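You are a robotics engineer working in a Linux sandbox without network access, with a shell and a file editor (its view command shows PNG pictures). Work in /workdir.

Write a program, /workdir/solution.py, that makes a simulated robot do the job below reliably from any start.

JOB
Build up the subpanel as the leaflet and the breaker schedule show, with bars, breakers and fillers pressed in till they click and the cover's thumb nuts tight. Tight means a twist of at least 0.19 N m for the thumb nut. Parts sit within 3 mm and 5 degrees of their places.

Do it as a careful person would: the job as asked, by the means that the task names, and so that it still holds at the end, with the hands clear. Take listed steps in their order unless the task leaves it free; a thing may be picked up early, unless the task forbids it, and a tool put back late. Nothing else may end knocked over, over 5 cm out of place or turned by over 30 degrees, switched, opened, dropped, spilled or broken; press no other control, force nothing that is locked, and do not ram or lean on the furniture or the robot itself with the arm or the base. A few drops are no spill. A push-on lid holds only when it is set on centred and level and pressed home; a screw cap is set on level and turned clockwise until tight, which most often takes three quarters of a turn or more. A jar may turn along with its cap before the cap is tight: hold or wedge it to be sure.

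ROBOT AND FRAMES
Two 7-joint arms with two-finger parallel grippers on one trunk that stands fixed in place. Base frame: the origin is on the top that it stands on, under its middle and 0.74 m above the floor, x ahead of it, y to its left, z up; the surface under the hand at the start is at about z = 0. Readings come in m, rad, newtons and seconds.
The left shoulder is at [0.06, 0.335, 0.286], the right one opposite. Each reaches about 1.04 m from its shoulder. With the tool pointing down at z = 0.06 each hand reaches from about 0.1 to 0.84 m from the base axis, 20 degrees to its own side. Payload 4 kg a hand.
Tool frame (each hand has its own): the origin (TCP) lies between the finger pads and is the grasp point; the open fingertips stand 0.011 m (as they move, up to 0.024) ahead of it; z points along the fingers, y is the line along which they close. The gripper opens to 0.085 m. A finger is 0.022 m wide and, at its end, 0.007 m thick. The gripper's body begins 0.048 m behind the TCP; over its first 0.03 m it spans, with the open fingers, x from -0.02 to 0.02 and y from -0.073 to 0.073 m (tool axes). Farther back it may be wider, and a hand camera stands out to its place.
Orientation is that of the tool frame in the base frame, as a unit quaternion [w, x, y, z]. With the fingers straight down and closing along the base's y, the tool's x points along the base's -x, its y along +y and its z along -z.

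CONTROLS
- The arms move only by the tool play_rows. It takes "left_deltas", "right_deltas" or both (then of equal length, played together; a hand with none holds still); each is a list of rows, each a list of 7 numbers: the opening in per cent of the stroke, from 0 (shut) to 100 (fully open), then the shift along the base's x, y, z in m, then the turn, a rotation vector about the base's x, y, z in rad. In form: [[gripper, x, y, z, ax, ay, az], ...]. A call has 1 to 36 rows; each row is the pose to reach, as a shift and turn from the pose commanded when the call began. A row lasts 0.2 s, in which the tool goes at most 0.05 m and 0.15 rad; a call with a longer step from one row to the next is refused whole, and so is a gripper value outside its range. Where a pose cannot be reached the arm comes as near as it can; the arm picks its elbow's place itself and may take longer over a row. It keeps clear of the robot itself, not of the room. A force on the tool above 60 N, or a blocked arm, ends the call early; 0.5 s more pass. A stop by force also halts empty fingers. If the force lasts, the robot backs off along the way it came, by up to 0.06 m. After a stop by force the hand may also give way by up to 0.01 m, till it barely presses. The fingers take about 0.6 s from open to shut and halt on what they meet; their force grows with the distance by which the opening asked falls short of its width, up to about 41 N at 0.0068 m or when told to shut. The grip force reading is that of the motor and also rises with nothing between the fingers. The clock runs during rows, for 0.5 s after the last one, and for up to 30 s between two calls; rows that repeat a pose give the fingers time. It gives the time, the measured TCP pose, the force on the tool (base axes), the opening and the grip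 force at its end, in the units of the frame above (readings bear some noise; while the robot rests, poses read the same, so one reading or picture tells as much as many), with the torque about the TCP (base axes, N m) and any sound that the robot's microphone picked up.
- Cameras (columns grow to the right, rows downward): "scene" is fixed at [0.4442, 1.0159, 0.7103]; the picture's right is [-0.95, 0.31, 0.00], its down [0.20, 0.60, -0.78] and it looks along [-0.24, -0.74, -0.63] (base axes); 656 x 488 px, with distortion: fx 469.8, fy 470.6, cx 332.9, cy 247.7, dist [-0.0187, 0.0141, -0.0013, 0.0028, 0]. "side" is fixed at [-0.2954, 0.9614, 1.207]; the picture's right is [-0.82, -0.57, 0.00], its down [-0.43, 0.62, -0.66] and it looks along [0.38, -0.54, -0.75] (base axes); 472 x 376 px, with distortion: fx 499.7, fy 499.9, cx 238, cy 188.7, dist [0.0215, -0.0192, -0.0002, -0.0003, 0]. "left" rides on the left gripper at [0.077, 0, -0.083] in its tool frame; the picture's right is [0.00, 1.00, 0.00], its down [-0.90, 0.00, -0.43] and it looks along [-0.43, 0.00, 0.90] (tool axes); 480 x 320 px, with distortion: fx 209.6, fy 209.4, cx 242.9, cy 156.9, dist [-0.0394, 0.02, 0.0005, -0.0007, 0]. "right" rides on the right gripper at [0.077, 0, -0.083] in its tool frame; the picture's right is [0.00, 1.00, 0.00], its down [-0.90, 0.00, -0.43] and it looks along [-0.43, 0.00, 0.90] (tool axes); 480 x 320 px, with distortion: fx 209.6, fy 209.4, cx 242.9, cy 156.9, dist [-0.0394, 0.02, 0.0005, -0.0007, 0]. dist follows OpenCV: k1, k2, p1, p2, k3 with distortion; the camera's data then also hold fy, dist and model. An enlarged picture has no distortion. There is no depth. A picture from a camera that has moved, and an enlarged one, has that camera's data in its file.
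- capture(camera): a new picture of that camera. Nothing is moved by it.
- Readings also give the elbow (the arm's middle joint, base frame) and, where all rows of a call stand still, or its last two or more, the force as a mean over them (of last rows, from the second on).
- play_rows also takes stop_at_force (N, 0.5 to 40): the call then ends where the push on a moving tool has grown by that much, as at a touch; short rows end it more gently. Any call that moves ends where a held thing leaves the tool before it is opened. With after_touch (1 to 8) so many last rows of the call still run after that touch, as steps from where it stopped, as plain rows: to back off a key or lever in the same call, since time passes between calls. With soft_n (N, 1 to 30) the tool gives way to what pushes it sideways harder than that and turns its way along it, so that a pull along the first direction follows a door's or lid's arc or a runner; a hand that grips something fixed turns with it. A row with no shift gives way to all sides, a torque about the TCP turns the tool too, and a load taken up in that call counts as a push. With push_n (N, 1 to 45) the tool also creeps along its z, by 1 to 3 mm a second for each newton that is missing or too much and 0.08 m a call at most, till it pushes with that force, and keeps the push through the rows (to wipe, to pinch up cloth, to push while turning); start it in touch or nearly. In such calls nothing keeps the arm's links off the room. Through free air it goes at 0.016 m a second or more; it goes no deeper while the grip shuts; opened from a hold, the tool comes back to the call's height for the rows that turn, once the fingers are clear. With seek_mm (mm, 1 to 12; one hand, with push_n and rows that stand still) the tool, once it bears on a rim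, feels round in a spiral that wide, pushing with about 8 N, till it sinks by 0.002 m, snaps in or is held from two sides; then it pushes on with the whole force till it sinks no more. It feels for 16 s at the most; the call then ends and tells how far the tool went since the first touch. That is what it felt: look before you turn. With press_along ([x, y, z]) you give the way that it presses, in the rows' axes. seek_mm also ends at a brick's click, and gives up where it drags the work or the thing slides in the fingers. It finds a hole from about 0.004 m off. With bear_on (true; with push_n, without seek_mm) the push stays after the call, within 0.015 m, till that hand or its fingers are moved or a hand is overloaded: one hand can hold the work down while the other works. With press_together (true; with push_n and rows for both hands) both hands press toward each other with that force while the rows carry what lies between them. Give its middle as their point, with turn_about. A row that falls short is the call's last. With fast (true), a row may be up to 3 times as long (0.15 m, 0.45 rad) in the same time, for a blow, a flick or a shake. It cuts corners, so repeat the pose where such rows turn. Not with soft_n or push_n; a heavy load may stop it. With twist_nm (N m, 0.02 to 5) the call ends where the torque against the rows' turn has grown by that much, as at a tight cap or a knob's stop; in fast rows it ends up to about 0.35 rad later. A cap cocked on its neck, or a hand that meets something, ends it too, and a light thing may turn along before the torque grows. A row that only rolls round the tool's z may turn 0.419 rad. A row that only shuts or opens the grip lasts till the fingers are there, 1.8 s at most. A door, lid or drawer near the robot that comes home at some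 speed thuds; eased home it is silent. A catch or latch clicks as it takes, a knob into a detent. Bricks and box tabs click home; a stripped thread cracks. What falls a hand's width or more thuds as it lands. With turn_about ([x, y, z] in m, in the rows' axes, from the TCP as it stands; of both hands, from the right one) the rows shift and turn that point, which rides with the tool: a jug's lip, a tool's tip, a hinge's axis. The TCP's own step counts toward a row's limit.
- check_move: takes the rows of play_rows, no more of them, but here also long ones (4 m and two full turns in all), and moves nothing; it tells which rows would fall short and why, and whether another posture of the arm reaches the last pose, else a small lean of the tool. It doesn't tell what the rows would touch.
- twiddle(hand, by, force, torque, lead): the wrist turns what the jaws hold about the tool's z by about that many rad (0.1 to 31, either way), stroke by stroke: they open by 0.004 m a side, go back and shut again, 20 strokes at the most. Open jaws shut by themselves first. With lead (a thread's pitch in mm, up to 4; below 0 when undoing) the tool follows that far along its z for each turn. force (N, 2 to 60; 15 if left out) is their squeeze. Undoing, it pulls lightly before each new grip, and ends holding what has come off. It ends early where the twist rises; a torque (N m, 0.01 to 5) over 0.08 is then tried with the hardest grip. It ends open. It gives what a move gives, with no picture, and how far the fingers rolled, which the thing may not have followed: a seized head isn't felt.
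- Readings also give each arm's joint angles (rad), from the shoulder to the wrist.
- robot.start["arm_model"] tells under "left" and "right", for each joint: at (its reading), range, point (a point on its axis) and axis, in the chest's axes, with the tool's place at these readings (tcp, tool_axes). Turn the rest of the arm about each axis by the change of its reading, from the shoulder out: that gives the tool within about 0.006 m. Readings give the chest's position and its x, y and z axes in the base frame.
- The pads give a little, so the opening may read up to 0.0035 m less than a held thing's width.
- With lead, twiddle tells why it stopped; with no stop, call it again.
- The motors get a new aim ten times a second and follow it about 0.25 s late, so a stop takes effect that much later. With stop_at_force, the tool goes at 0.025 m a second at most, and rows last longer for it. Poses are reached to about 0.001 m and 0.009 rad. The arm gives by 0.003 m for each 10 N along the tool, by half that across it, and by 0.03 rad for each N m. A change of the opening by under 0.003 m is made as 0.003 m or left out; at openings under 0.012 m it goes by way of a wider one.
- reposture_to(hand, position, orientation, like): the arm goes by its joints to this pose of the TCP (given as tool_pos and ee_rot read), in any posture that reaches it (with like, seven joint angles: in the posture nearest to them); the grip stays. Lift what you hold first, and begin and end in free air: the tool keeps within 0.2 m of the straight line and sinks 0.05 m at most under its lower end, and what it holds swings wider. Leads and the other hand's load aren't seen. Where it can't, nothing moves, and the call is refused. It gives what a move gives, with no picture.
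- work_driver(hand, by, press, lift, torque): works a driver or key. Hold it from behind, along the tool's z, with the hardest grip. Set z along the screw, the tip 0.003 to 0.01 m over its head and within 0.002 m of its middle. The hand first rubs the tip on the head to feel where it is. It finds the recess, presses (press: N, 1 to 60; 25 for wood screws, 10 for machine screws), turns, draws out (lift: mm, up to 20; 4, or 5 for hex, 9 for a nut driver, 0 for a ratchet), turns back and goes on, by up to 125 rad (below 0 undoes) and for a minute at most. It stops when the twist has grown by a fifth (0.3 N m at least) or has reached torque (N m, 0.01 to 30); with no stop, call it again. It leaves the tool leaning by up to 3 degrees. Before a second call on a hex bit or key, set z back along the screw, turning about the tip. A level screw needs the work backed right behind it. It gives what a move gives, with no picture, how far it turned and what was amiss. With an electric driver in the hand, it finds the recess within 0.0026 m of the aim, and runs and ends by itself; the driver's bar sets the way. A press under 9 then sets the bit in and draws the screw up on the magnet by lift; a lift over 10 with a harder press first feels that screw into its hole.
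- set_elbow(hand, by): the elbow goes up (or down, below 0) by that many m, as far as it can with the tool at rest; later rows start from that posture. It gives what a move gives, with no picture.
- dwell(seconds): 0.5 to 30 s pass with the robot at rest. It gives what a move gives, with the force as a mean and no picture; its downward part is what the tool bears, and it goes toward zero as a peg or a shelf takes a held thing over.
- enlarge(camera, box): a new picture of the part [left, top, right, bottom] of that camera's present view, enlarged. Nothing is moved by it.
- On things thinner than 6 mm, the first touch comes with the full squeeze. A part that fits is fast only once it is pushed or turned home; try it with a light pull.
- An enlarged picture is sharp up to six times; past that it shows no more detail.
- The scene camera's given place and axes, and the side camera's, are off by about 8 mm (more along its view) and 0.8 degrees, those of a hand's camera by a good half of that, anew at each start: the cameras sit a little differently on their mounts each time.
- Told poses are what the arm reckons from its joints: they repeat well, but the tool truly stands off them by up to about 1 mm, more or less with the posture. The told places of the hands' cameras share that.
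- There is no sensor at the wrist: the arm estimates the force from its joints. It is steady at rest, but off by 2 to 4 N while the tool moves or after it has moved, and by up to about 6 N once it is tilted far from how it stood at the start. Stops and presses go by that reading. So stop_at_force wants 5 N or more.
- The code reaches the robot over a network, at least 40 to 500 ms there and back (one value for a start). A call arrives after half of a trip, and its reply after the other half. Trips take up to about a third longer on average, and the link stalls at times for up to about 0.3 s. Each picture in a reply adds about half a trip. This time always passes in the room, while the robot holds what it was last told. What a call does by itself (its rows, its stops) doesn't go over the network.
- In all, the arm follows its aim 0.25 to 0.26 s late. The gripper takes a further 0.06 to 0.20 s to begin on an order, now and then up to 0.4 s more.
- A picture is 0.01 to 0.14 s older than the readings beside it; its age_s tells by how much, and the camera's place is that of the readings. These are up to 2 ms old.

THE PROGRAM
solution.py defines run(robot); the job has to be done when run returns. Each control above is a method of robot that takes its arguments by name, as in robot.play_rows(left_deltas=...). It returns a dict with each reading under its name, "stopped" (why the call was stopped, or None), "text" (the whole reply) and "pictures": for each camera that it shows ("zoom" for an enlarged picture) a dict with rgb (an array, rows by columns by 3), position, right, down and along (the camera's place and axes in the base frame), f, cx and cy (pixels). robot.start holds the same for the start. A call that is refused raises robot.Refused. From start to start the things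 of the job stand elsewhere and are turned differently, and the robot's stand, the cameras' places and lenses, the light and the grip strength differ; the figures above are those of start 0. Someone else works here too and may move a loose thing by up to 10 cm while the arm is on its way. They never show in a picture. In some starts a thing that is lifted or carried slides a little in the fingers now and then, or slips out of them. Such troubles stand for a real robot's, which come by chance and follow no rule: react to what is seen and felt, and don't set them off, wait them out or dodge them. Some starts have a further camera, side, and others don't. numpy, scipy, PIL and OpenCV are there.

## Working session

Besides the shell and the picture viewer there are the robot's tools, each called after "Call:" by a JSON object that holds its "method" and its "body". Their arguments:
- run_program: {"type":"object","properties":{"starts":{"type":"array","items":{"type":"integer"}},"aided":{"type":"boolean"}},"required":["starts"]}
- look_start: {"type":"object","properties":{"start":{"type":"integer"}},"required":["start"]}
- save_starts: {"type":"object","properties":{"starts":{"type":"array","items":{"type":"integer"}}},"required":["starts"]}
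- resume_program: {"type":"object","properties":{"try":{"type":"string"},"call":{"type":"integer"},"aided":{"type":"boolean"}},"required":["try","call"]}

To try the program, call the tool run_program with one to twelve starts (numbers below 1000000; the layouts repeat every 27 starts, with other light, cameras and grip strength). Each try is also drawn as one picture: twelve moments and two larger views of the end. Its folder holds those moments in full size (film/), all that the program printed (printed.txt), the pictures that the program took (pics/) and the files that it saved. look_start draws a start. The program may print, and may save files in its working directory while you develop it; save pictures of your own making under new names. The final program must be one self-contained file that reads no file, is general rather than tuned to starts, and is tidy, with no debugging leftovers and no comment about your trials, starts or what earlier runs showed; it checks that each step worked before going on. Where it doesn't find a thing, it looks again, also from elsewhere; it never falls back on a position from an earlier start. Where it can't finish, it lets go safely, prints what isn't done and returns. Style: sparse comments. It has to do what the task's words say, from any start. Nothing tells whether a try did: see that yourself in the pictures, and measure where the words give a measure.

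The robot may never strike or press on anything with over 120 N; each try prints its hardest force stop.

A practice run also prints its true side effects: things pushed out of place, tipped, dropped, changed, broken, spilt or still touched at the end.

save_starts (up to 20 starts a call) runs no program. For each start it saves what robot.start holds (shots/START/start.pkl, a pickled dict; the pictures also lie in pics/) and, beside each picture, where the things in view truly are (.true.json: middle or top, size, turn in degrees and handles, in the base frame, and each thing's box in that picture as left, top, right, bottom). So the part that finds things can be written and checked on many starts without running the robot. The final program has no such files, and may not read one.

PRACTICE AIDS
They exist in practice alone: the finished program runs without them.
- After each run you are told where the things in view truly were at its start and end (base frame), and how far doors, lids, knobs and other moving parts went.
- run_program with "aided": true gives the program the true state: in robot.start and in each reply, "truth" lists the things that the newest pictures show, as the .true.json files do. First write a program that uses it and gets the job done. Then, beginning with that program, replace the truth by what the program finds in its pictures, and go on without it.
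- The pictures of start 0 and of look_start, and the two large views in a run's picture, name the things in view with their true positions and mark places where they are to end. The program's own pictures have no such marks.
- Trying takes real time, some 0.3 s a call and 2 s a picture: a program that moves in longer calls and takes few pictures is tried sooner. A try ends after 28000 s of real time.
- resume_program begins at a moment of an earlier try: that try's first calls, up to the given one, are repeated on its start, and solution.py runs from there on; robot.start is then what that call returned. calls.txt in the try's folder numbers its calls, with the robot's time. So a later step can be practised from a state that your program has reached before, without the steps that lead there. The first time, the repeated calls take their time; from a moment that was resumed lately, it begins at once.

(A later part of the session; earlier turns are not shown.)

Call:
{"method": "run_program", "body": {"starts": [3], "aided": true}}

```text
start 3: the program ran to its end; ended at 80 s after 26 calls; force stops 0; side effects: none; picture: runs/008_start3/film.png
truly, at the start (base frame, m): cable entry middle [0.249, 0.039, 0.017], turned 7.0 degrees; cable entry middle [0.394, 0.007, 0.017], turned -35.0 degrees; subpanel cover middle [0.353, -0.16, 0.016], turned -180.0 degrees; double breaker middle [0.236, -0.775, 0.025], turned -171.0 degrees; single breaker middle [0.349, -0.787, 0.012], turned 5.0 degrees; single breaker middle [0.097, -0.668, 0.012], turned 136.0 degrees; single breaker middle [0.006, -0.848, 0.012], turned 171.0 degrees; single breaker middle [0.081, -0.472, 0.012], turned 87.0 degrees; double breaker middle [0.213, -0.662, 0.025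], turned -54.0 degrees; single breaker middle [0.44, -0.548, 0.012], turned 122.0 degrees; single breaker middle [0.446, -0.325, 0.012], turned 5.0 degrees; neutral bar middle [0.039, -0.138, 0.007], turned 11.0 degrees; ground bar middle [0.353, -0.641, 0.007], turned 105.0 degrees; filler plate middle [0.452, -0.849, 0.012], turned 71.0 degrees; thumb nut middle [0.038, -0.769, 0.008], turned -37.0 degrees; filler plate middle [0.272, -0.867, 0.012], turned -118.0 degrees
truly, at the end (base frame, m): cable entry middle [0.249, 0.039, 0.017], turned 7.0 degrees; cable entry middle [0.394, 0.007, 0.017], turned -35.0 degrees; subpanel cover middle [0.353, -0.16, 0.016], turned -180.0 degrees; double breaker middle [0.236, -0.775, 0.025], turned -171.0 degrees; single breaker middle [0.349, -0.787, 0.012], turned 5.0 degrees; single breaker middle [0.097, -0.668, 0.012], turned 136.0 degrees; single breaker middle [0.006, -0.848, 0.012], turned 171.0 degrees; single breaker middle [0.081, -0.472, 0.012], turned 87.0 degrees; double breaker middle [0.213, -0.662, 0.025], turned -54.0 degrees; single breaker middle [0.44, -0.548, 0.012], turned 122.0 degrees; single breaker middle [0.446, -0.325, 0.012], turned 5.0 degrees; neutral bar middle [0.039, -0.138, 0.007], turned 11.0 degrees; ground bar middle [0.353, -0.641, 0.007], turned 105.0 degrees; filler plate middle [0.452, -0.849, 0.012], turned 71.0 degrees; thumb nut middle [0.038, -0.769, 0.008], turned -37.0 degrees; filler plate middle [0.272, -0.867, 0.012], turned -118.0 degrees
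[0.42 0.31 0.31] [-0.78  0.55  0.12  0.89 -0.07  1.7   2.46] [-0.72  0.55  0.    0.89  0.    1.7   2.42]
angles: [-1.518, 0.101, 0.058, 1.742, -0.005, 1.299, -1.564]
right_elbow: [0.0571, -0.3731, 0.704]
chest position: [0.0001, 0.0, 0.2859]
chest axes: [[1.0, 0.0, 0.0], [0.0, 1.0, 0.0], [0.0, 0.0, 1.0]] None 0.9 [-0.78  0.55  0.12  0.89 -0.07  1.7   2.46]
[0.42 0.31 0.31] [-1.52  0.1  -0.06  1.74  0.01  1.3   1.56] [-1.57  0.1   0.    1.74  0.    1.3   1.57]
t_elbow: [0.0571, -0.3731, 0.704]
right hand out of reach, approached as far as the arm can: row 1
chest position: [0.0001, 0.0, 0.2859]
chest axes: [[1.0, 0.0, 0.0], [0.0, 1.0, 0.0], [0.0, 0.0, 1.0]] None 1.7 [-1.52  0.1  -0.06  1.74  0.01  1.3   1.56]
False 0.73 None 13.6 1.43 plan [ 1.16  0.1   0.    1.68  0.    1.36 -3.03] got [ 0.08  0.71  1.95  1.71 -0.65  1.7  -2.15] [-0.1 -0.4 -0.1 -4.5 -0.3 -1.8]
slack 0.42
True 0.09 None 16.8 0.77 plan [-0.83  0.47  0.    1.18  0.    1.5   2.31] got [-0.9   0.47  0.12  1.18 -0.06  1.5   2.35] [ 1.1  0.3  0.1  0.   0.  -2. ]
slack -0.26
False 0.87 None 25.0 1.81 plan [-1.49  0.48  0.    1.58  0.    1.08 -3.06] got [-2.13  0.79  1.19  1.56 -0.75  1.31 -2.42] [-1.3 -0.6 -0.1  0.   0.   0. ]
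slack 0.23
True 0.31 None 30.2 1.25 plan [0.1  0.21 0.   2.22 0.   0.71 1.67] got [-0.25  0.23  0.41  2.22 -0.15  0.71  1.84] [0.1 0.5 0.2 2.8 5.7 5.7]
slack 0.63
False 0.93 None 37.6 2.16 plan [ 1.15  0.73  0.    1.13  0.    1.28 -2.  ] got [ 0.68  1.04  1.29  1.1  -0.98  1.58 -1.44] [-0.3 -0.1 -0.8 -2.   0.  -6. ]
slack 0.11
True 0.32 None 40.3 0.8 plan [ 1.2   0.12  0.    2.34  0.    0.68 -1.42] got [ 0.11  0.6   1.53  2.32 -0.77  0.96 -0.47] [ 0.6  0.1  0.7 -0.4  6.3  2.2]
slack 0.5
False 0.69 None 50.7 0.94 plan [-0.93  0.72  0.    1.7   0.44  1.42  1.98] got [-1.03  0.73  0.15  1.69  0.37  1.39  2.07] [-0.2 -0.4  0.1 -5.  -3.7 -1.5]
slack 0.12
False 0.73 None 62.0 1.08 plan [ 0.17  0.46  0.    2.33 -1.1   0.9  -2.02] got [-0.53  0.7   0.99  2.31 -1.26  1.44 -1.79] [ 0.2 -1.   0.  -4.  -4.9 -6.6]
slack 0.34
False 0.68 None 69.4 2.15 plan [0.25 0.78 0.   1.55 0.18 1.58 1.75] got [0.16 0.79 0.14 1.54 0.11 1.57 1.83] [0.  0.4 0.8 2.9 3.1 3.4]
slack -0.25
False 0.86 None 77.0 1.84 plan [ 0.09  0.3   0.    2.08  0.    0.76 -3.05] got [-0.81  0.92  1.56  2.05 -0.98  1.28 -2.  ] [-0.5 -0.4 -0.8 -6.  -2.   0. ]
79.8 [-0.34  0.36  0.54  2.06 -0.26  0.79 -2.79]
```

```bash
cd /workdir; ls; ls parts src tools runs; cat parts/00_head.py parts/10_shapes.py
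```

```text
parts
pics
runs
shots
solution.py
src
start0
tools
v
parts:
00_head.py
10_shapes.py
20_arm.py

runs:
003_start0
004_start0
005_start0
006_start0
007_start0
008_start3

src:
dev_head.py
e1.py
e2.py
exp_lib.py
kin0.py

tools:
calib0.py
meas.py
mont.py
"""Builds up the subpanel: entries and bars, both breaker rows, cover, fillers and thumb nuts.

The hand cameras map the table and fit shape models to what they see. A part that cannot go
straight to its place is first stood upright or moved, the bars by way of the other hand.
Poses are 4 x 4 matrices in metres; the shapes are written in millimetres.
"""
import itertools
from collections import namedtuple
from functools import lru_cache

import cv2
import numpy as np
from scipy.spatial import ConvexHull, cKDTree
from scipy.spatial.transform import Rotation

MM = 0.001
DEG = np.pi / 180
X, Y, Z = np.eye(3)


class Trouble(Exception):
    """A step did not come out as expected."""


# ---------------------------------------------------------------- poses

def turn(vector):
    return cv2.Rodrigues(np.asarray(vector, float))[0]


def turn_of(R):
    return Rotation.from_matrix(R).as_rotvec()


def pose(R=np.eye(3), p=(0, 0, 0)):
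    T = np.eye(4)
    T[:3, :3], T[:3, 3] = R, p
    return T


def inverse(T):
    return pose(T[:3, :3].T, -T[:3, :3].T @ T[:3, 3])


def apply(T, points):
    return points @ T[:3, :3].T + T[:3, 3]


def shifted(T, by):
    return pose(T[:3, :3], T[:3, 3] + by)


def nudged(T, step, centre):
    """T after a shift step[:3] and a turn step[3:] about centre."""
    R = turn(step[3:])
    return pose(R @ T[:3, :3], centre + R @ (T[:3, 3] - centre) + step[:3])


def step_between(A, B):
    return np.r_[B[:3, 3] - A[:3, 3], turn_of(B[:3, :3] @ A[:3, :3].T)]


def unit(v):
    return v / np.linalg.norm(v, axis=-1, keepdims=True)


def wrap(angle):
    return (angle + np.pi) % (2 * np.pi) - np.pi


def heading(angle):
    return np.array([np.cos(angle), np.sin(angle), 0])


def frame(y, z):
    return np.stack([np.cross(y, z), y, z], 1)


# ---------------------------------------------------------------- shapes

def loft(levels, x=0, y=0, sides=4):
    """Corners of a convex solid with a (z, half x, half y) outline at each level."""
    angles = (np.arange(sides) + 0.5) * 2 * np.pi / sides
    ring = np.c_[np.cos(angles), np.sin(angles)] * (np.sqrt(2) if sides == 4 else 1)
    return np.vstack([np.c_[ring * (a, b) + (x, y), np.full(sides, z)] for z, a, b in levels])


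def block(xs, ys, zs):
    return np.array(list(itertools.product(xs, ys, zs)), float)


def drum(radius, z0, z1, x=0, y=0, sides=24):
    return loft([(z0, radius, radius), (z1, radius, radius)], x, y, sides)


class Shape:
    """A union of convex solids, with points along its edges."""

    def __init__(self, solids, spacing=2.0):
        self.solids = [solid * MM for solid in solids]
        self.corners = np.vstack(self.solids)
        self.centre = (self.corners.min(0) + self.corners.max(0)) / 2
        self.radius = np.linalg.norm(self.corners - self.centre, axis=1).max()
        planes, samples = [], []
        for solid in self.solids:
            hull = ConvexHull(solid)
            planes.append(np.unique(hull.equations.round(6), axis=0))
            for i, neighbours in enumerate(hull.neighbors):
                for k, j in enumerate(neighbours):
                    n1, n2 = hull.equations[[i, j], :3]
                    if i < j and n1 @ n2 < 0.9999:
                        a, b = solid[np.delete(hull.simplices[i], k)]
                        count = max(1, int(np.linalg.norm(b - a) / (spacing * MM)))
                        samples += [(a + (b - a) * (m + 0.5) / count, unit(b - a), n1, n2)
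                                    for m in range(count)]
        self.planes = np.vstack(planes)
        self.first = np.cumsum([0] + [len(p) for p in planes[:-1]])
        samples = np.array(samples)
        point, _, n1, n2 = samples.transpose(1, 0, 2)
        left, right, out = (self.contains(point + 0.15 * MM * v + 0.002 * MM * (n1 + n2))
                            for v in (n1 - n2, n2 - n1, n1 + n2))
        seam = ((left ^ right) & ~out) | (left & right)
        self.points, self.tangents, self.n1, self.n2 = samples[~seam].transpose(1, 0, 2)
        self.sharp = (self.n1 * self.n2).sum(1) < 0.5

    def depths(self, points):
        return points @ self.planes[:, :3].T + self.planes[:, 3]

    def contains(self, points, margin=0.0):
        return (np.maximum.reduceat(self.depths(points), self.first, 1) < margin).any(1)

    def hides(self, points, eye, margin=-0.05 * MM):
        """Which points are hidden from eye by this shape, grown by margin."""
        if len(points) == 0:
            return np.zeros(0, bool)
        depth = self.depths(points) - margin
        rate = (eye - points) @ self.planes[:, :3].T
        rate[rate == 0] = 1e-12
        meet = -depth / rate
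        enter = np.maximum.reduceat(np.where(rate < 0, meet, 0), self.first, 1)
        leave = np.minimum.reduceat(np.where(rate > 0, meet, 1), self.first, 1)
        return (np.maximum(enter, 0) < np.minimum(leave, 1)).any(1)

    def visible_edges(self, eye):
        """Indices of the edge points seen from eye, and which of them lie on an outline."""
        sight = eye - self.points
        front1, front2 = (sight * self.n1).sum(1) > 0, (sight * self.n2).sum(1) > 0
        seen = np.flatnonzero((front1 ^ front2) | (front1 & front2 & self.sharp))
        seen = seen[~self.hides(self.points[seen], eye)]
        return seen, (front1 ^ front2)[seen]


PITCH, ROW, STUD, HOLDER, NOTCH, RIM = 25.4, 39, 121, 97.9, 50, 61
STRIPS = [((slot - 2.5) * PITCH, y) for y in (-ROW, ROW) for slot in range(6)]


def breaker_solids(poles):
    wide = (poles - 1) * PITCH / 2
    half = 12.4 + wide
    feet = [loft([(0, 9.3, 32.7), (1.8, 11.1, 34.5), (6.01, 11.1, 34.5)], x)
            for x in sorted({-wide, wide})]
    body = loft([(6, half, 38), (43.8, half, 38), (45, half - 1.2, 36.8)])
    nose = loft([(44.99, half, 20), (58, half, 20), (60, half - 2, 18)])
    toggle = block((-4.5 - wide, 4.5 + wide), (-3.9, 3.9), (59.99, 70.7))
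    return feet + [body, nose, toggle]


def entry_solids():
    cheeks = [np.vstack([block((-18, 18), (4.1 * s, 6.6 * s), [0]),
                         block((-19, 19), (2.05 * s, 6.6 * s), (4, 33.7))]) for s in (-1, 1)]
    return cheeks + [block((-15, 15), (-2.06, 2.06), (6, 33.7))]


def cover_solids():
    plate = [block((77.1 * s, 132.5 * s), (-105, 105), (0, 3)) for s in (-1, 1)]
    plate += [block((-77.11, 77.11), ys, (0, 3)) for ys in ((-105, -60), (-18, 18), (60, 105))]
    holes = [drum(3.8, 2.99, 3.2, STUD * s, sides=12) for s in (-1, 1)]
    knob = loft([(2.99, 12, 12), (29, 12, 12), (31, 10, 10)], sides=24)
    return plate + holes + [block((-58, 58), (-99.8, -66.1), (2.99, 3.2)), knob]


def box_solids():
    solids = [block((-132.4, 132.4), (-104.9, 104.9), (0, 3)),
              block((-132.4, 132.4), (-104.9, -102), (2.99, RIM)),
              block((-132.4, 132.4), (102, 104.9), (2.99, 33)),
              block((-34.5, 34.5), (102, 104.9), (32.99, RIM)),
              block((-79.5, 79.5), (-80, 80), (2.99, 14.9)),
              block((-74.61, 74.61), (-4.1, 4.1), (14.89, 20))]
    for s in (-1, 1):
        solids += [block((129.5 * s, 132.4 * s), (-102.01, 102.01), (2.99, RIM)),
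                   block((65.5 * s, 132.4 * s), (102, 104.9), (32.99, RIM)),
                   block((114 * s, 129.51 * s), (-8, 8), (49, RIM)),
                   block((-79.5, 79.5), (73.9 * s, 80 * s), (14.89, 20)),
                   block((74.6 * s, 79.5 * s), (-73.91, 73.91), (14.89, 20)),
                   block((88.5 * s, 107.3 * s), (-52.4, 52.4), (2.99, 9)),
                   drum(3, RIM - 0.01, 75, STUD * s, sides=12)]
    return solids + [block((x - 4, x + 4), (y - 16, y + 16), (14.89, 15.2)) for x, y in STRIPS]


BOX = Shape(box_solids(), 4)
SHAPES = {
    'single': Shape(breaker_solids(1)),
    'double': Shape(breaker_solids(2)),
    'bar': Shape([loft([(0, 5.5, 48.5), (1.5, 7, 50), (16, 7, 50)]),
                  block((-4, 4), (-46, 46), (15.99, 24))]),
    'entry': Shape(entry_solids(), 1),
    'filler': Shape([loft([(0, 10, 18.3), (2, 12, 20.3), (6.51, 12, 20.3)]),
                     block((-12.3, 12.3), (-23.7, 23.7), (6.5, 8.3)),
                     block((-3.9, 3.9), (-14.6, 14.6), (8.29, 22.7))], 1),
    'nut': Shape([drum(8, 0, 5.01), drum(12.7, 5, 15, sides=48), drum(3.2, 14.99, 15.2)], 1),
    'cover': Shape(cover_solids(), 3),
}


def tip_reach(opening):
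    """How far the fingertips stand ahead of the TCP."""
    return np.sqrt(0.05715 ** 2 - (opening / 2 - 0.0057) ** 2) - 0.0329


@lru_cache(None)
def hand_shape(opening_mm):
    inner, tip = opening_mm / 2, tip_reach(opening_mm * MM) / MM
    crank_y, crank_z = np.interp(opening_mm, (0, 85), (56, 63)), np.interp(opening_mm, (0, 85), (-62, -86))
    solids = [np.vstack([block((-12, 12), (-22, 22), [-48]), block((-20, 20), (-42, 42), (-80, -100))]),
              drum(39, -310, -100, sides=10), block((-53, -28), (-20, 20), (-118, -83)),
              block((30, 80), (-46, 46), (-166, -140)),
              np.vstack([block([66], (-15, 15), [-96]), block((86, 97), (-15, 15), [-88]),
                         block((38, 97), (-15, 15), [-122])])]
    for s in (-1, 1):
        knuckle = block((-13.5, 13.5), s * (inner + np.array([19, 31])), (tip - 56, tip - 44.5))
        crank = block((-17, 17), (s * (crank_y - 6), s * (crank_y + 7)), (crank_z - 7, crank_z + 5))
        root = block((-13.5, 13.5), (s * inner, s * (inner + 14)), (tip - 50, tip - 37.5))
        solids += [block((-11, 11), (s * inner, s * (inner + 7)), (tip - 37.5, tip)),
                   block((-7.5, 7.5), (s * (inner + 7), s * (inner + 13)), (tip - 40, tip - 6.5)),
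                   np.vstack([root, knuckle]), np.vstack([knuckle, crank]),
                   np.vstack([root, block((-19.5, 19.5), (s * 6, s * 20), (-82, -72))])]
    return Shape(solids, 6)
```

```bash
cd /workdir; cat parts/20_arm.py src/dev_head.py src/e2.py; cat tools/meas.py; cat tools/mont.py
```

```text
# ---------------------------------------------------------------- arms

STROKE = 0.085
CAMERA_MOUNT = pose(frame(np.array([-0.9027, 0, -0.4303]), np.array([-0.4303, 0, 0.9027])),
                    (0.0769, 0, -0.0828))
JOINT_LOW = np.array([-2.1, -0.9, -1, 0.5, -2.0, 0.35, -2.8])
JOINT_HIGH = np.array([2.1, 1.6, 1, 2.45, 2.0, 1.92, 2.8])


class Arm:
    """One arm with its gripper and camera. It is planned for with the elbow straight up."""

    def __init__(self, robot, name, readings):
        self.robot, self.name, self.readings = robot, name, readings
        model = robot.start['arm_model'][name]
        chest = pose(np.array(robot.start['chest axes']).T, robot.start['chest position'])
        joints = apply(chest, np.array(model['point']))
        tcp = apply(chest, np.array(model['tcp']))
        self.shoulder = np.r_[joints[0, :2], joints[1, 2]]
        self.lengths = np.linalg.norm(np.diff([joints[1], joints[3], joints[5], tcp], axis=0), axis=1)
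        self.side = np.sign(self.shoulder[1])
        sense = np.sign(model['axis'][0][2])
        self.senses = np.array([sense, 1, -sense, 1, -sense, 1, -sense])
        self.camera_error = np.eye(4)
        self.grip = STROKE
        self.parked = False

    def read(self, name):
        return np.array(self.readings[f'{self.name}_{name}'], float)

    @property
    def tool(self):
        w, x, y, z = self.read('ee_rot')
        return pose(Rotation.from_quat([x, y, z, w]).as_matrix(), self.read('tool_pos'))

    @property
    def opening(self):
        return float(self.read('grip_width'))

    @property
    def joints(self):
        return self.read('joint angles') * self.senses

    def bend(self, p, z):
        """The first six joints for a TCP at p pointing along z, and the frame of the last link."""
        upper, fore, hand = self.lengths
        dx, dy, dz = p - hand * z - self.shoulder
        cosine = (dx * dx + dy * dy + dz * dz - upper ** 2 - fore ** 2) / (2 * upper * fore)
        elbow = np.arccos(min(1, max(-1, cosine)))
        swing = np.arctan2(dy, dx)
        lift = (np.arctan2(np.hypot(dx, dy), dz)
                - np.arctan2(fore * np.sin(elbow), upper + fore * np.cos(elbow)))
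        forearm = turn(swing * Z) @ turn((lift + elbow) * Y)
        u = z @ forearm
        roll, pitch = np.arctan2(u[1], u[0]), np.arccos(min(1, max(-1, u[2])))
        link = forearm @ turn(roll * Z) @ turn(pitch * Y) @ turn(np.pi * Z)
        return np.array([swing, lift, 0, elbow, roll, pitch]), link

    def posture(self, T):
        angles, link = self.bend(T[:3, 3], T[:3, 2])
        x = T[:3, 0] @ link
        return np.r_[angles, np.arctan2(x[1], x[0])]

    def slack(self, T):
        """The least distance of a joint from its working range's end; below 0 is out of reach."""
        angles = self.posture(T)
        return min((angles - JOINT_LOW).min(), (JOINT_HIGH - angles).min())

    def skeleton(self, T=None):
        """Foot, shoulder, elbow, wrist and the gripper's root, as planned for T or as they stand."""
        if T is None:
            T, elbow = self.tool, self.read('elbow')
        else:
            swing, lift = self.posture(T)[:2]
            elbow = self.shoulder + self.lengths[0] * (np.sin(lift) * heading(swing) + np.cos(lift) * Z)
        return np.array([self.shoulder * (1, 1, 0), self.shoulder, elbow,
                         T[:3, 3] - self.lengths[2] * T[:3, 2], T[:3, 3] - 0.06 * T[:3, 2]])

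    def arc(self, A, B, roll_from):
        """Poses from A to B that swing about the shoulder and keep the last joint in range."""
        ends = np.array([T[:3, 3] - self.lengths[2] * T[:3, 2] - self.shoulder for T in (A, B)])
        swings, radii = np.arctan2(ends[:, 1], ends[:, 0]), np.hypot(ends[:, 0], ends[:, 1])
        ahead = max(ends[:, 0].max(), 0.3)
        rolls = np.array([roll_from, self.posture(B)[6]])
        length = np.linalg.norm(ends[1] - ends[0]) + np.linalg.norm(B[:3, 2] - A[:3, 2]) * 0.4
        count = int(max(length / 0.03, abs(rolls[1] - rolls[0]) / 0.2, abs(swings[1] - swings[0]) / 0.1)) + 1
        path = []
        for t in np.arange(1, count + 1) / count:
            mix = np.array([1 - t, t])
            swing = mix @ swings
            radius = min(mix @ radii, ahead / max(np.cos(swing), 0.01))
            z = unit(mix @ [A[:3, 2], B[:3, 2]])
            p = self.shoulder + radius * heading(swing) + self.lengths[2] * z
            p[2] = mix @ [A[2, 3], B[2, 3]]
            path.append(pose(self.bend(p, z)[1] @ turn(mix @ rolls * Z), p))
        return path

    def call(self, control, **options):
        reply = getattr(self.robot, control)(**options)
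        self.readings.update((key, value) for key, value in reply.items() if key.startswith(('left_', 'right_')))
        return reply

    def rows(self, poses):
        tool = self.tool
        return [[100 * self.grip / STROKE, *map(float, step_between(tool, T))] for T in poses]

    def spaced(self, path, pace):
        """The way from the present pose through path, cut into steps that fit a row."""
        limits = np.array([pace, min(0.14, pace * 4)])
        nodes = [self.tool] + list(path)
        steps = [step_between(A, B) for A, B in zip(nodes, nodes[1:])]
        costs = [max(1e-6, (np.linalg.norm(step.reshape(2, 3), axis=1) / limits).max()) for step in steps]
        marks = np.r_[0, np.cumsum(costs)]
        poses = []
        for mark in np.linspace(0, marks[-1], int(marks[-1]) + 2)[1:]:
            k = min(np.searchsorted(marks, mark) - 1, len(steps) - 1)
            poses.append(nudged(nodes[k], steps[k] * (mark - marks[k]) / costs[k], nodes[k][:3, 3]))
        return poses

    def can_follow(self, path):
        poses = self.spaced(path, 0.045)
        poses = poses[::-1][::len(poses) // 36 + 1][::-1]
        try:
            reply = self.robot.check_move(**{f'{self.name}_deltas': self.rows(poses)})
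        except self.robot.Refused:
            return False
        return 'fall short' not in reply['text']

    def follow(self, path, pace=0.04, rest=0, **options):
        """Plays the path, and gives the last reply; a stop ends it early."""
        self.parked = False
        poses = self.spaced(path, pace)
        poses += poses[-1:] * rest
        for first in range(0, len(poses), 36):
            reply = self.call('play_rows', **{f'{self.name}_deltas': self.rows(poses[first:first + 36])}, **options)
            if reply['stopped']:
                break
        return reply

    def set_grip(self, opening):
        self.grip = min(STROKE, max(0.0, opening))
        return self.call('play_rows', **{f'{self.name}_deltas': [[100 * self.grip / STROKE] + [0.0] * 6] * 2})

    def raise_elbow(self):
        if abs(self.joints[2]) > 0.3:
            self.call('set_elbow', hand=self.name, by=0.3)

    def picture(self, box):
        zoom = self.robot.enlarge(camera=self.name, box=[int(round(v)) for v in box])['pictures']['zoom']
        return View(zoom, self)


import pickle, time as _time
class Recorder:
    def __init__(s, robot):
        s._r=robot; s.start=robot.start; s.Refused=robot.Refused; s.log=[]; s.truth=robot.start.get('truth'); s.t_robot=0
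        pickle.dump(robot.start,open('start.pkl','wb'))
    def __getattr__(s,name):
        def f(**k):
            t=_time.time()
            try: r=getattr(s._r,name)(**k)
            except s.Refused as e:
                s.log.append((name,k,str(e))); raise
            s.t_robot+=_time.time()-t
            if r.get('truth'): s.truth=r['truth']
            d=dict(r); d['pictures']={c:{a:b for a,b in p.items() if a!='rgb'} for c,p in r.get('pictures',{}).items()}; d['dt']=_time.time()-t
            s.log.append((name,k,d)); return r
        return f
    def dump(s): pickle.dump(s.log,open('log.pkl','wb'))
class View:
    def __init__(s,z,a): pass
def run(robot):
    robot=Recorder(robot); rd={k:v for k,v in robot.start.items()}
    L,R=Arm(robot,'left',rd),Arm(robot,'right',rd)
    np.set_printoptions(precision=2,suppress=True)
    def go(A,T):
        r0=A.joints[6]+wrap(A.posture(A.tool)[6]-A.joints[6])
        path=A.arc(A.tool,T,r0); ok=A.can_follow(path); t=robot.log[-1][2]['dt']
        r=A.follow(path); print(ok,round(t,2),r['stopped'],round(r['time_s'],1),round(robot.log[-1][2]['dt'],2),'plan',A.posture(T),'got',A.joints,(step_between(A.tool,T)*1000).round(1))
    for A in (L,R):
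        print(A.lengths,A.joints,A.posture(A.tool))
        r=A.call('set_elbow',hand=A.name,by=0.3); print(r['text'][-200:],r['stopped'],r['time_s'],A.joints)
    def down(p,yaw,tilt=0,az=0): return pose(turn(tilt*DEG*heading(az*DEG))@turn(yaw*DEG*Z)@np.diag([-1.,1,-1]),p)
    go(L,down([0.2,0.65,0.33],60))
    for T in [down([0.4,-0.7,0.33],0),down([0.1,-0.8,0.2],-90),down([0.35,-0.3,0.15],90),down([0.3,0.2,0.2],0),down([0.15,-0.1,0.15],-30),down([0.35,-0.5,0.15],0,45,0),down([0.35,-0.5,0.15],0,-45,0),down([0.35,-0.2,0.15],90,45,90),down([0.4,-0.3,0.15],0)]:
        print('slack',round(R.slack(T),2)); go(R,T)
    r=R.call('set_elbow',hand='right',by=0.3); print(r['time_s'],R.joints)
    robot.dump()
"""Multi-view dimension fitting (development only)."""
exec(open('/workdir/src/exp_lib.py').read())
import glob,sys
sys.path.insert(0,'/workdir/tools')
from mont import mont
np.set_printoptions(precision=2,suppress=True,linewidth=170)
CAL0=pickle.load(open('/workdir/v/cal0.pkl','rb'))
class View:
    def __init__(s,pic,c=None):
        if c is None: c=CAL0[6:12] if pic['hand']=='left' else CAL0[12:18]
        R=np.stack([pic['right'],pic['down'],pic['along']],1); U,_,V=np.linalg.svd(R); R=U@V
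        s.p=np.array(pic['position'])+R@c[:3]; s.R=R@Rot.from_rotvec(c[3:6]).as_matrix()
        s.f=pic['f']; s.c=np.array([pic['cx'],pic['cy']]); s.rgb=pic['rgb']
        s.im=cv2.GaussianBlur(np.sqrt(pic['rgb'].astype(np.float32)+4)*16,(0,0),0.8)
    def prj(s,P):
        Q=(P-s.p)@s.R; return s.c+s.f*Q[:,:2]/Q[:,2:]
def loft(levels,x=0,y=0,n=4):
    if n==4: ring=np.array([[1,1],[-1,1],[-1,-1],[1,-1]],float)
    else: a=np.arange(n)*2*np.pi/n; ring=np.c_[np.cos(a),np.sin(a)]
    return np.array([np.c_[ring*[hx,hy]+[x,y],np.full(n,z)] for z,hx,hy in levels])
def geom(solids,counts=None,step=2.):
    P=[];T=[];N1=[];N2=[];planes=[];cn=[];sm=[]
    for V in solids:
        L,n,_=V.shape
        e=np.roll(V,-1,1)-V
        side=np.cross(e[:-1],V[1:]-V[:-1]); side/=np.linalg.norm(side,axis=2,keepdims=True)
        F=np.concatenate([np.tile([0,0,-1.],(1,n,1)),side,np.tile([0,0,1.],(1,n,1))])
        nn=np.r_[side.reshape(-1,3),[[0,0,-1],[0,0,1]]]; pp=np.r_[V[:-1].reshape(-1,3),[V[0,0],V[-1,0]]]
        planes.append((nn,(nn*pp).sum(1)))
        E=[(V[l,i],V[l,(i+1)%n],F[l,i],F[l+1,i],0) for l in range(L) for i in range(n)]
        E+=[(V[l,i],V[l+1,i],side[l,i-1],side[l,i],n>4) for l in range(L-1) for i in range(n)]
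        for a,b,n1,n2,s in E:
            k=max(1,int(np.linalg.norm(b-a)/step)) if counts is None else counts[len(cn)]
            cn.append(k); t=(np.arange(k)[:,None]+.5)/k
            P.append(a+t*(b-a)); T+=[(b-a)/np.linalg.norm(b-a)]*k; N1+=[n1]*k; N2+=[n2]*k; sm+=[s]*k
    return np.concatenate(P),np.array(T),np.array(N1),np.array(N2),planes,cn,np.array(sm,bool)
def inside(planes,P):
    return np.any([np.all(P@n.T-d<0,1) for n,d in planes],0)
def hidden(planes,P,c):
    h=np.zeros(len(P),bool); Dv=c-P
    for n,d in planes:
        a=P@n.T-d+0.05; b=Dv@n.T
        with np.errstate(all='ignore'): t=-a/b
        lo=np.where(b<0,t,0).max(1).clip(0); hi=np.where(b>0,t,1).min(1)
        h|=(lo<hi)
    return h
def search(v,uv,nr,r):
    s=np.arange(-r-1,r+1.01,0.5); tn=np.c_[-nr[:,1],nr[:,0]]
    prof=0
    for k in(-1.5,0,1.5):
        q=(uv[:,None]+s[None,:,None]*nr[:,None]+k*tn[:,None]).astype(np.float32)
        prof=prof+cv2.remap(v.im,q[...,0],q[...,1],cv2.INTER_LINEAR,borderMode=cv2.BORDER_REPLICATE)/3
    g=np.linalg.norm(prof[:,2:]-prof[:,:-2],axis=2); s=s[1:-1]
    pk=(g[:,1:-1]>=g[:,:-2])&(g[:,1:-1]>g[:,2:])
    sc=np.where(pk,g[:,1:-1]*np.exp(-0.5*(s[1:-1]/(0.7*r))**2),0); j=sc.argmax(1)+1; i=np.arange(len(j))
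    a,b,c=g[i,j-1],g[i,j],g[i,j+1]
    return s[j]+0.5*0.5*(a-c)/np.minimum(a-2*b+c,-1e-6),np.where(sc.max(1)>0,b,0)
def fit(build,par,free,pose,views,R0=np.eye(3),step=2.,rs=(8,5,3,2,2,2),out=None,gmin=4,cols=4,scale=1,gamma=1):
    """pose x,y,z(mm),yaw(deg); each view gets its own small shift"""
    par=dict(par); nv=len(views); x=np.r_[pose,[par[k] for k in free],np.zeros(3*nv)].astype(float); nf=len(free)
    cn=geom(build(par),step=step)[5]
    def state(x):
        p=dict(par); p.update(zip(free,x[4:4+nf])); return geom(build(p),cn),rz(D(x[3]))@R0
    def W(x,R,P,i): return (P@R.T+x[:3]+x[4+nf+3*i:7+nf+3*i])/1000
    for r in rs:
        (P,T,N1,N2,pl,_,sm),R=state(x); M=[]
        e=0.15; a=inside(pl,P+e*(N1-N2)+1e-3*(N1+N2));b=inside(pl,P+e*(N2-N1)+1e-3*(N1+N2));c=inside(pl,P+e*(N1+N2))
        real=~((a^b)&~c)&~(a&b)
        for i,v in enumerate(views):
            cm=(v.p*1000-x[:3])@R; f1=((cm-P)*N1).sum(1)>0; f2=((cm-P)*N2).sum(1)>0
            ok=real&((f1^f2)|(f1&f2&~sm&((N1*N2).sum(1)<0.5)))&~hidden(pl,P,cm)
            uv=v.prj(W(x,R,P,i)); ok&=(uv>3).all(1)&(uv<[476,316]).all(1)
            k=np.nonzero(ok)[0]
            if len(k)==0: M.append((k,np.zeros((0,2)),np.zeros((0,2)),np.zeros(0))); continue
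            t=v.prj(W(x,R,P[k]+T[k]*.1,i))-uv[k]; t/=np.linalg.norm(t,axis=1)[:,None]; nr=np.c_[t[:,1],-t[:,0]]
            d,g=search(v,uv[k],nr,r); M.append((k,uv[k]+d[:,None]*nr,nr,(g>gmin)*np.minimum(g/12,1)*np.where((f1^f2)[k],1,0.6)))
        def res(x):
            (P,*_),R=state(x)
            return np.concatenate([((v.prj(W(x,R,P[m[0]],i))-m[1])*m[2]).sum(1) for i,(v,m) in enumerate(zip(views,M))])
        w0=np.concatenate([m[3] for m in M]); r0=res(x)
        J=np.stack([(res(x+np.eye(len(x))[j]*0.01)-r0)/0.01 for j in range(len(x))],1)
        pw=np.r_[np.zeros(4),np.full(nf,0.3),np.full(3*nv,12.)]; x0=np.r_[x[:4],[par[k] for k in free],np.zeros(3*nv)]
        dx=np.zeros(len(x))
        for _ in range(6):
            w=w0/(1+((r0+J@dx)/(0.25*r))**2); H=J.T@(J*w[:,None])+np.diag(pw+1e-6)
            dx=-np.linalg.solve(H,J.T@(w*r0)+pw*(x-x0))
        x+=dx
    sd=np.sqrt(np.diag(np.linalg.inv(H)))
    print('pose',x[:4],' '.join('%s=%.2f(%.2f)'%(k,a,b) for k,a,b in zip(free,x[4:],sd[4:])))
    if out:
        (P,*_),R=state(x); ims=[]
        for i,(v,m) in enumerate(zip(views,M)):
            im=(255*(v.rgb[...,::-1]/255.)**gamma).astype(np.uint8); im=cv2.resize(im,None,fx=scale,fy=scale,interpolation=cv2.INTER_CUBIC)
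            for u in v.prj(W(x,R,P[m[0]],i)):
                q=np.round((u+.5)*scale-.5).astype(int); im[q[1]:q[1]+1+(scale>1),q[0]:q[0]+1+(scale>1)]=(255,0,255)
            ims.append(im)
        mont(ims,cols,out)
    par.update(zip(free,x[4:4+nf])); return par,x
def load(pat): return [View(pickle.load(open(f,'rb'))) for f in sorted(glob.glob(pat))]
LIE=np.array([[0,0,-1.],[0,1,0],[1,0,0]])
import sys, cv2, numpy as np
def mont(files, cols, out, scale=1.0, labels=True):
    ims=[cv2.imread(f) if isinstance(f,str) else f for f in files]
    ims=[cv2.resize(i,None,fx=scale,fy=scale,interpolation=cv2.INTER_CUBIC if scale>1 else cv2.INTER_AREA) if scale!=1 else i for i in ims]
    h=max(i.shape[0] for i in ims); w=max(i.shape[1] for i in ims)
    rows=(len(ims)+cols-1)//cols
    M=np.zeros((rows*h,cols*w,3),np.uint8)
    for k,i in enumerate(ims):
        r,c=divmod(k,cols); M[r*h:r*h+i.shape[0],c*w:c*w+i.shape[1]]=i
        if labels and isinstance(files[k],str): cv2.putText(M,files[k][-28:],(c*w+2,r*h+12),0,0.4,(0,255,255),1)
    cv2.imwrite(out,M)
if __name__=='__main__':
    mont(sys.argv[4:],int(sys.argv[2]),sys.argv[1],float(sys.argv[3]))
```

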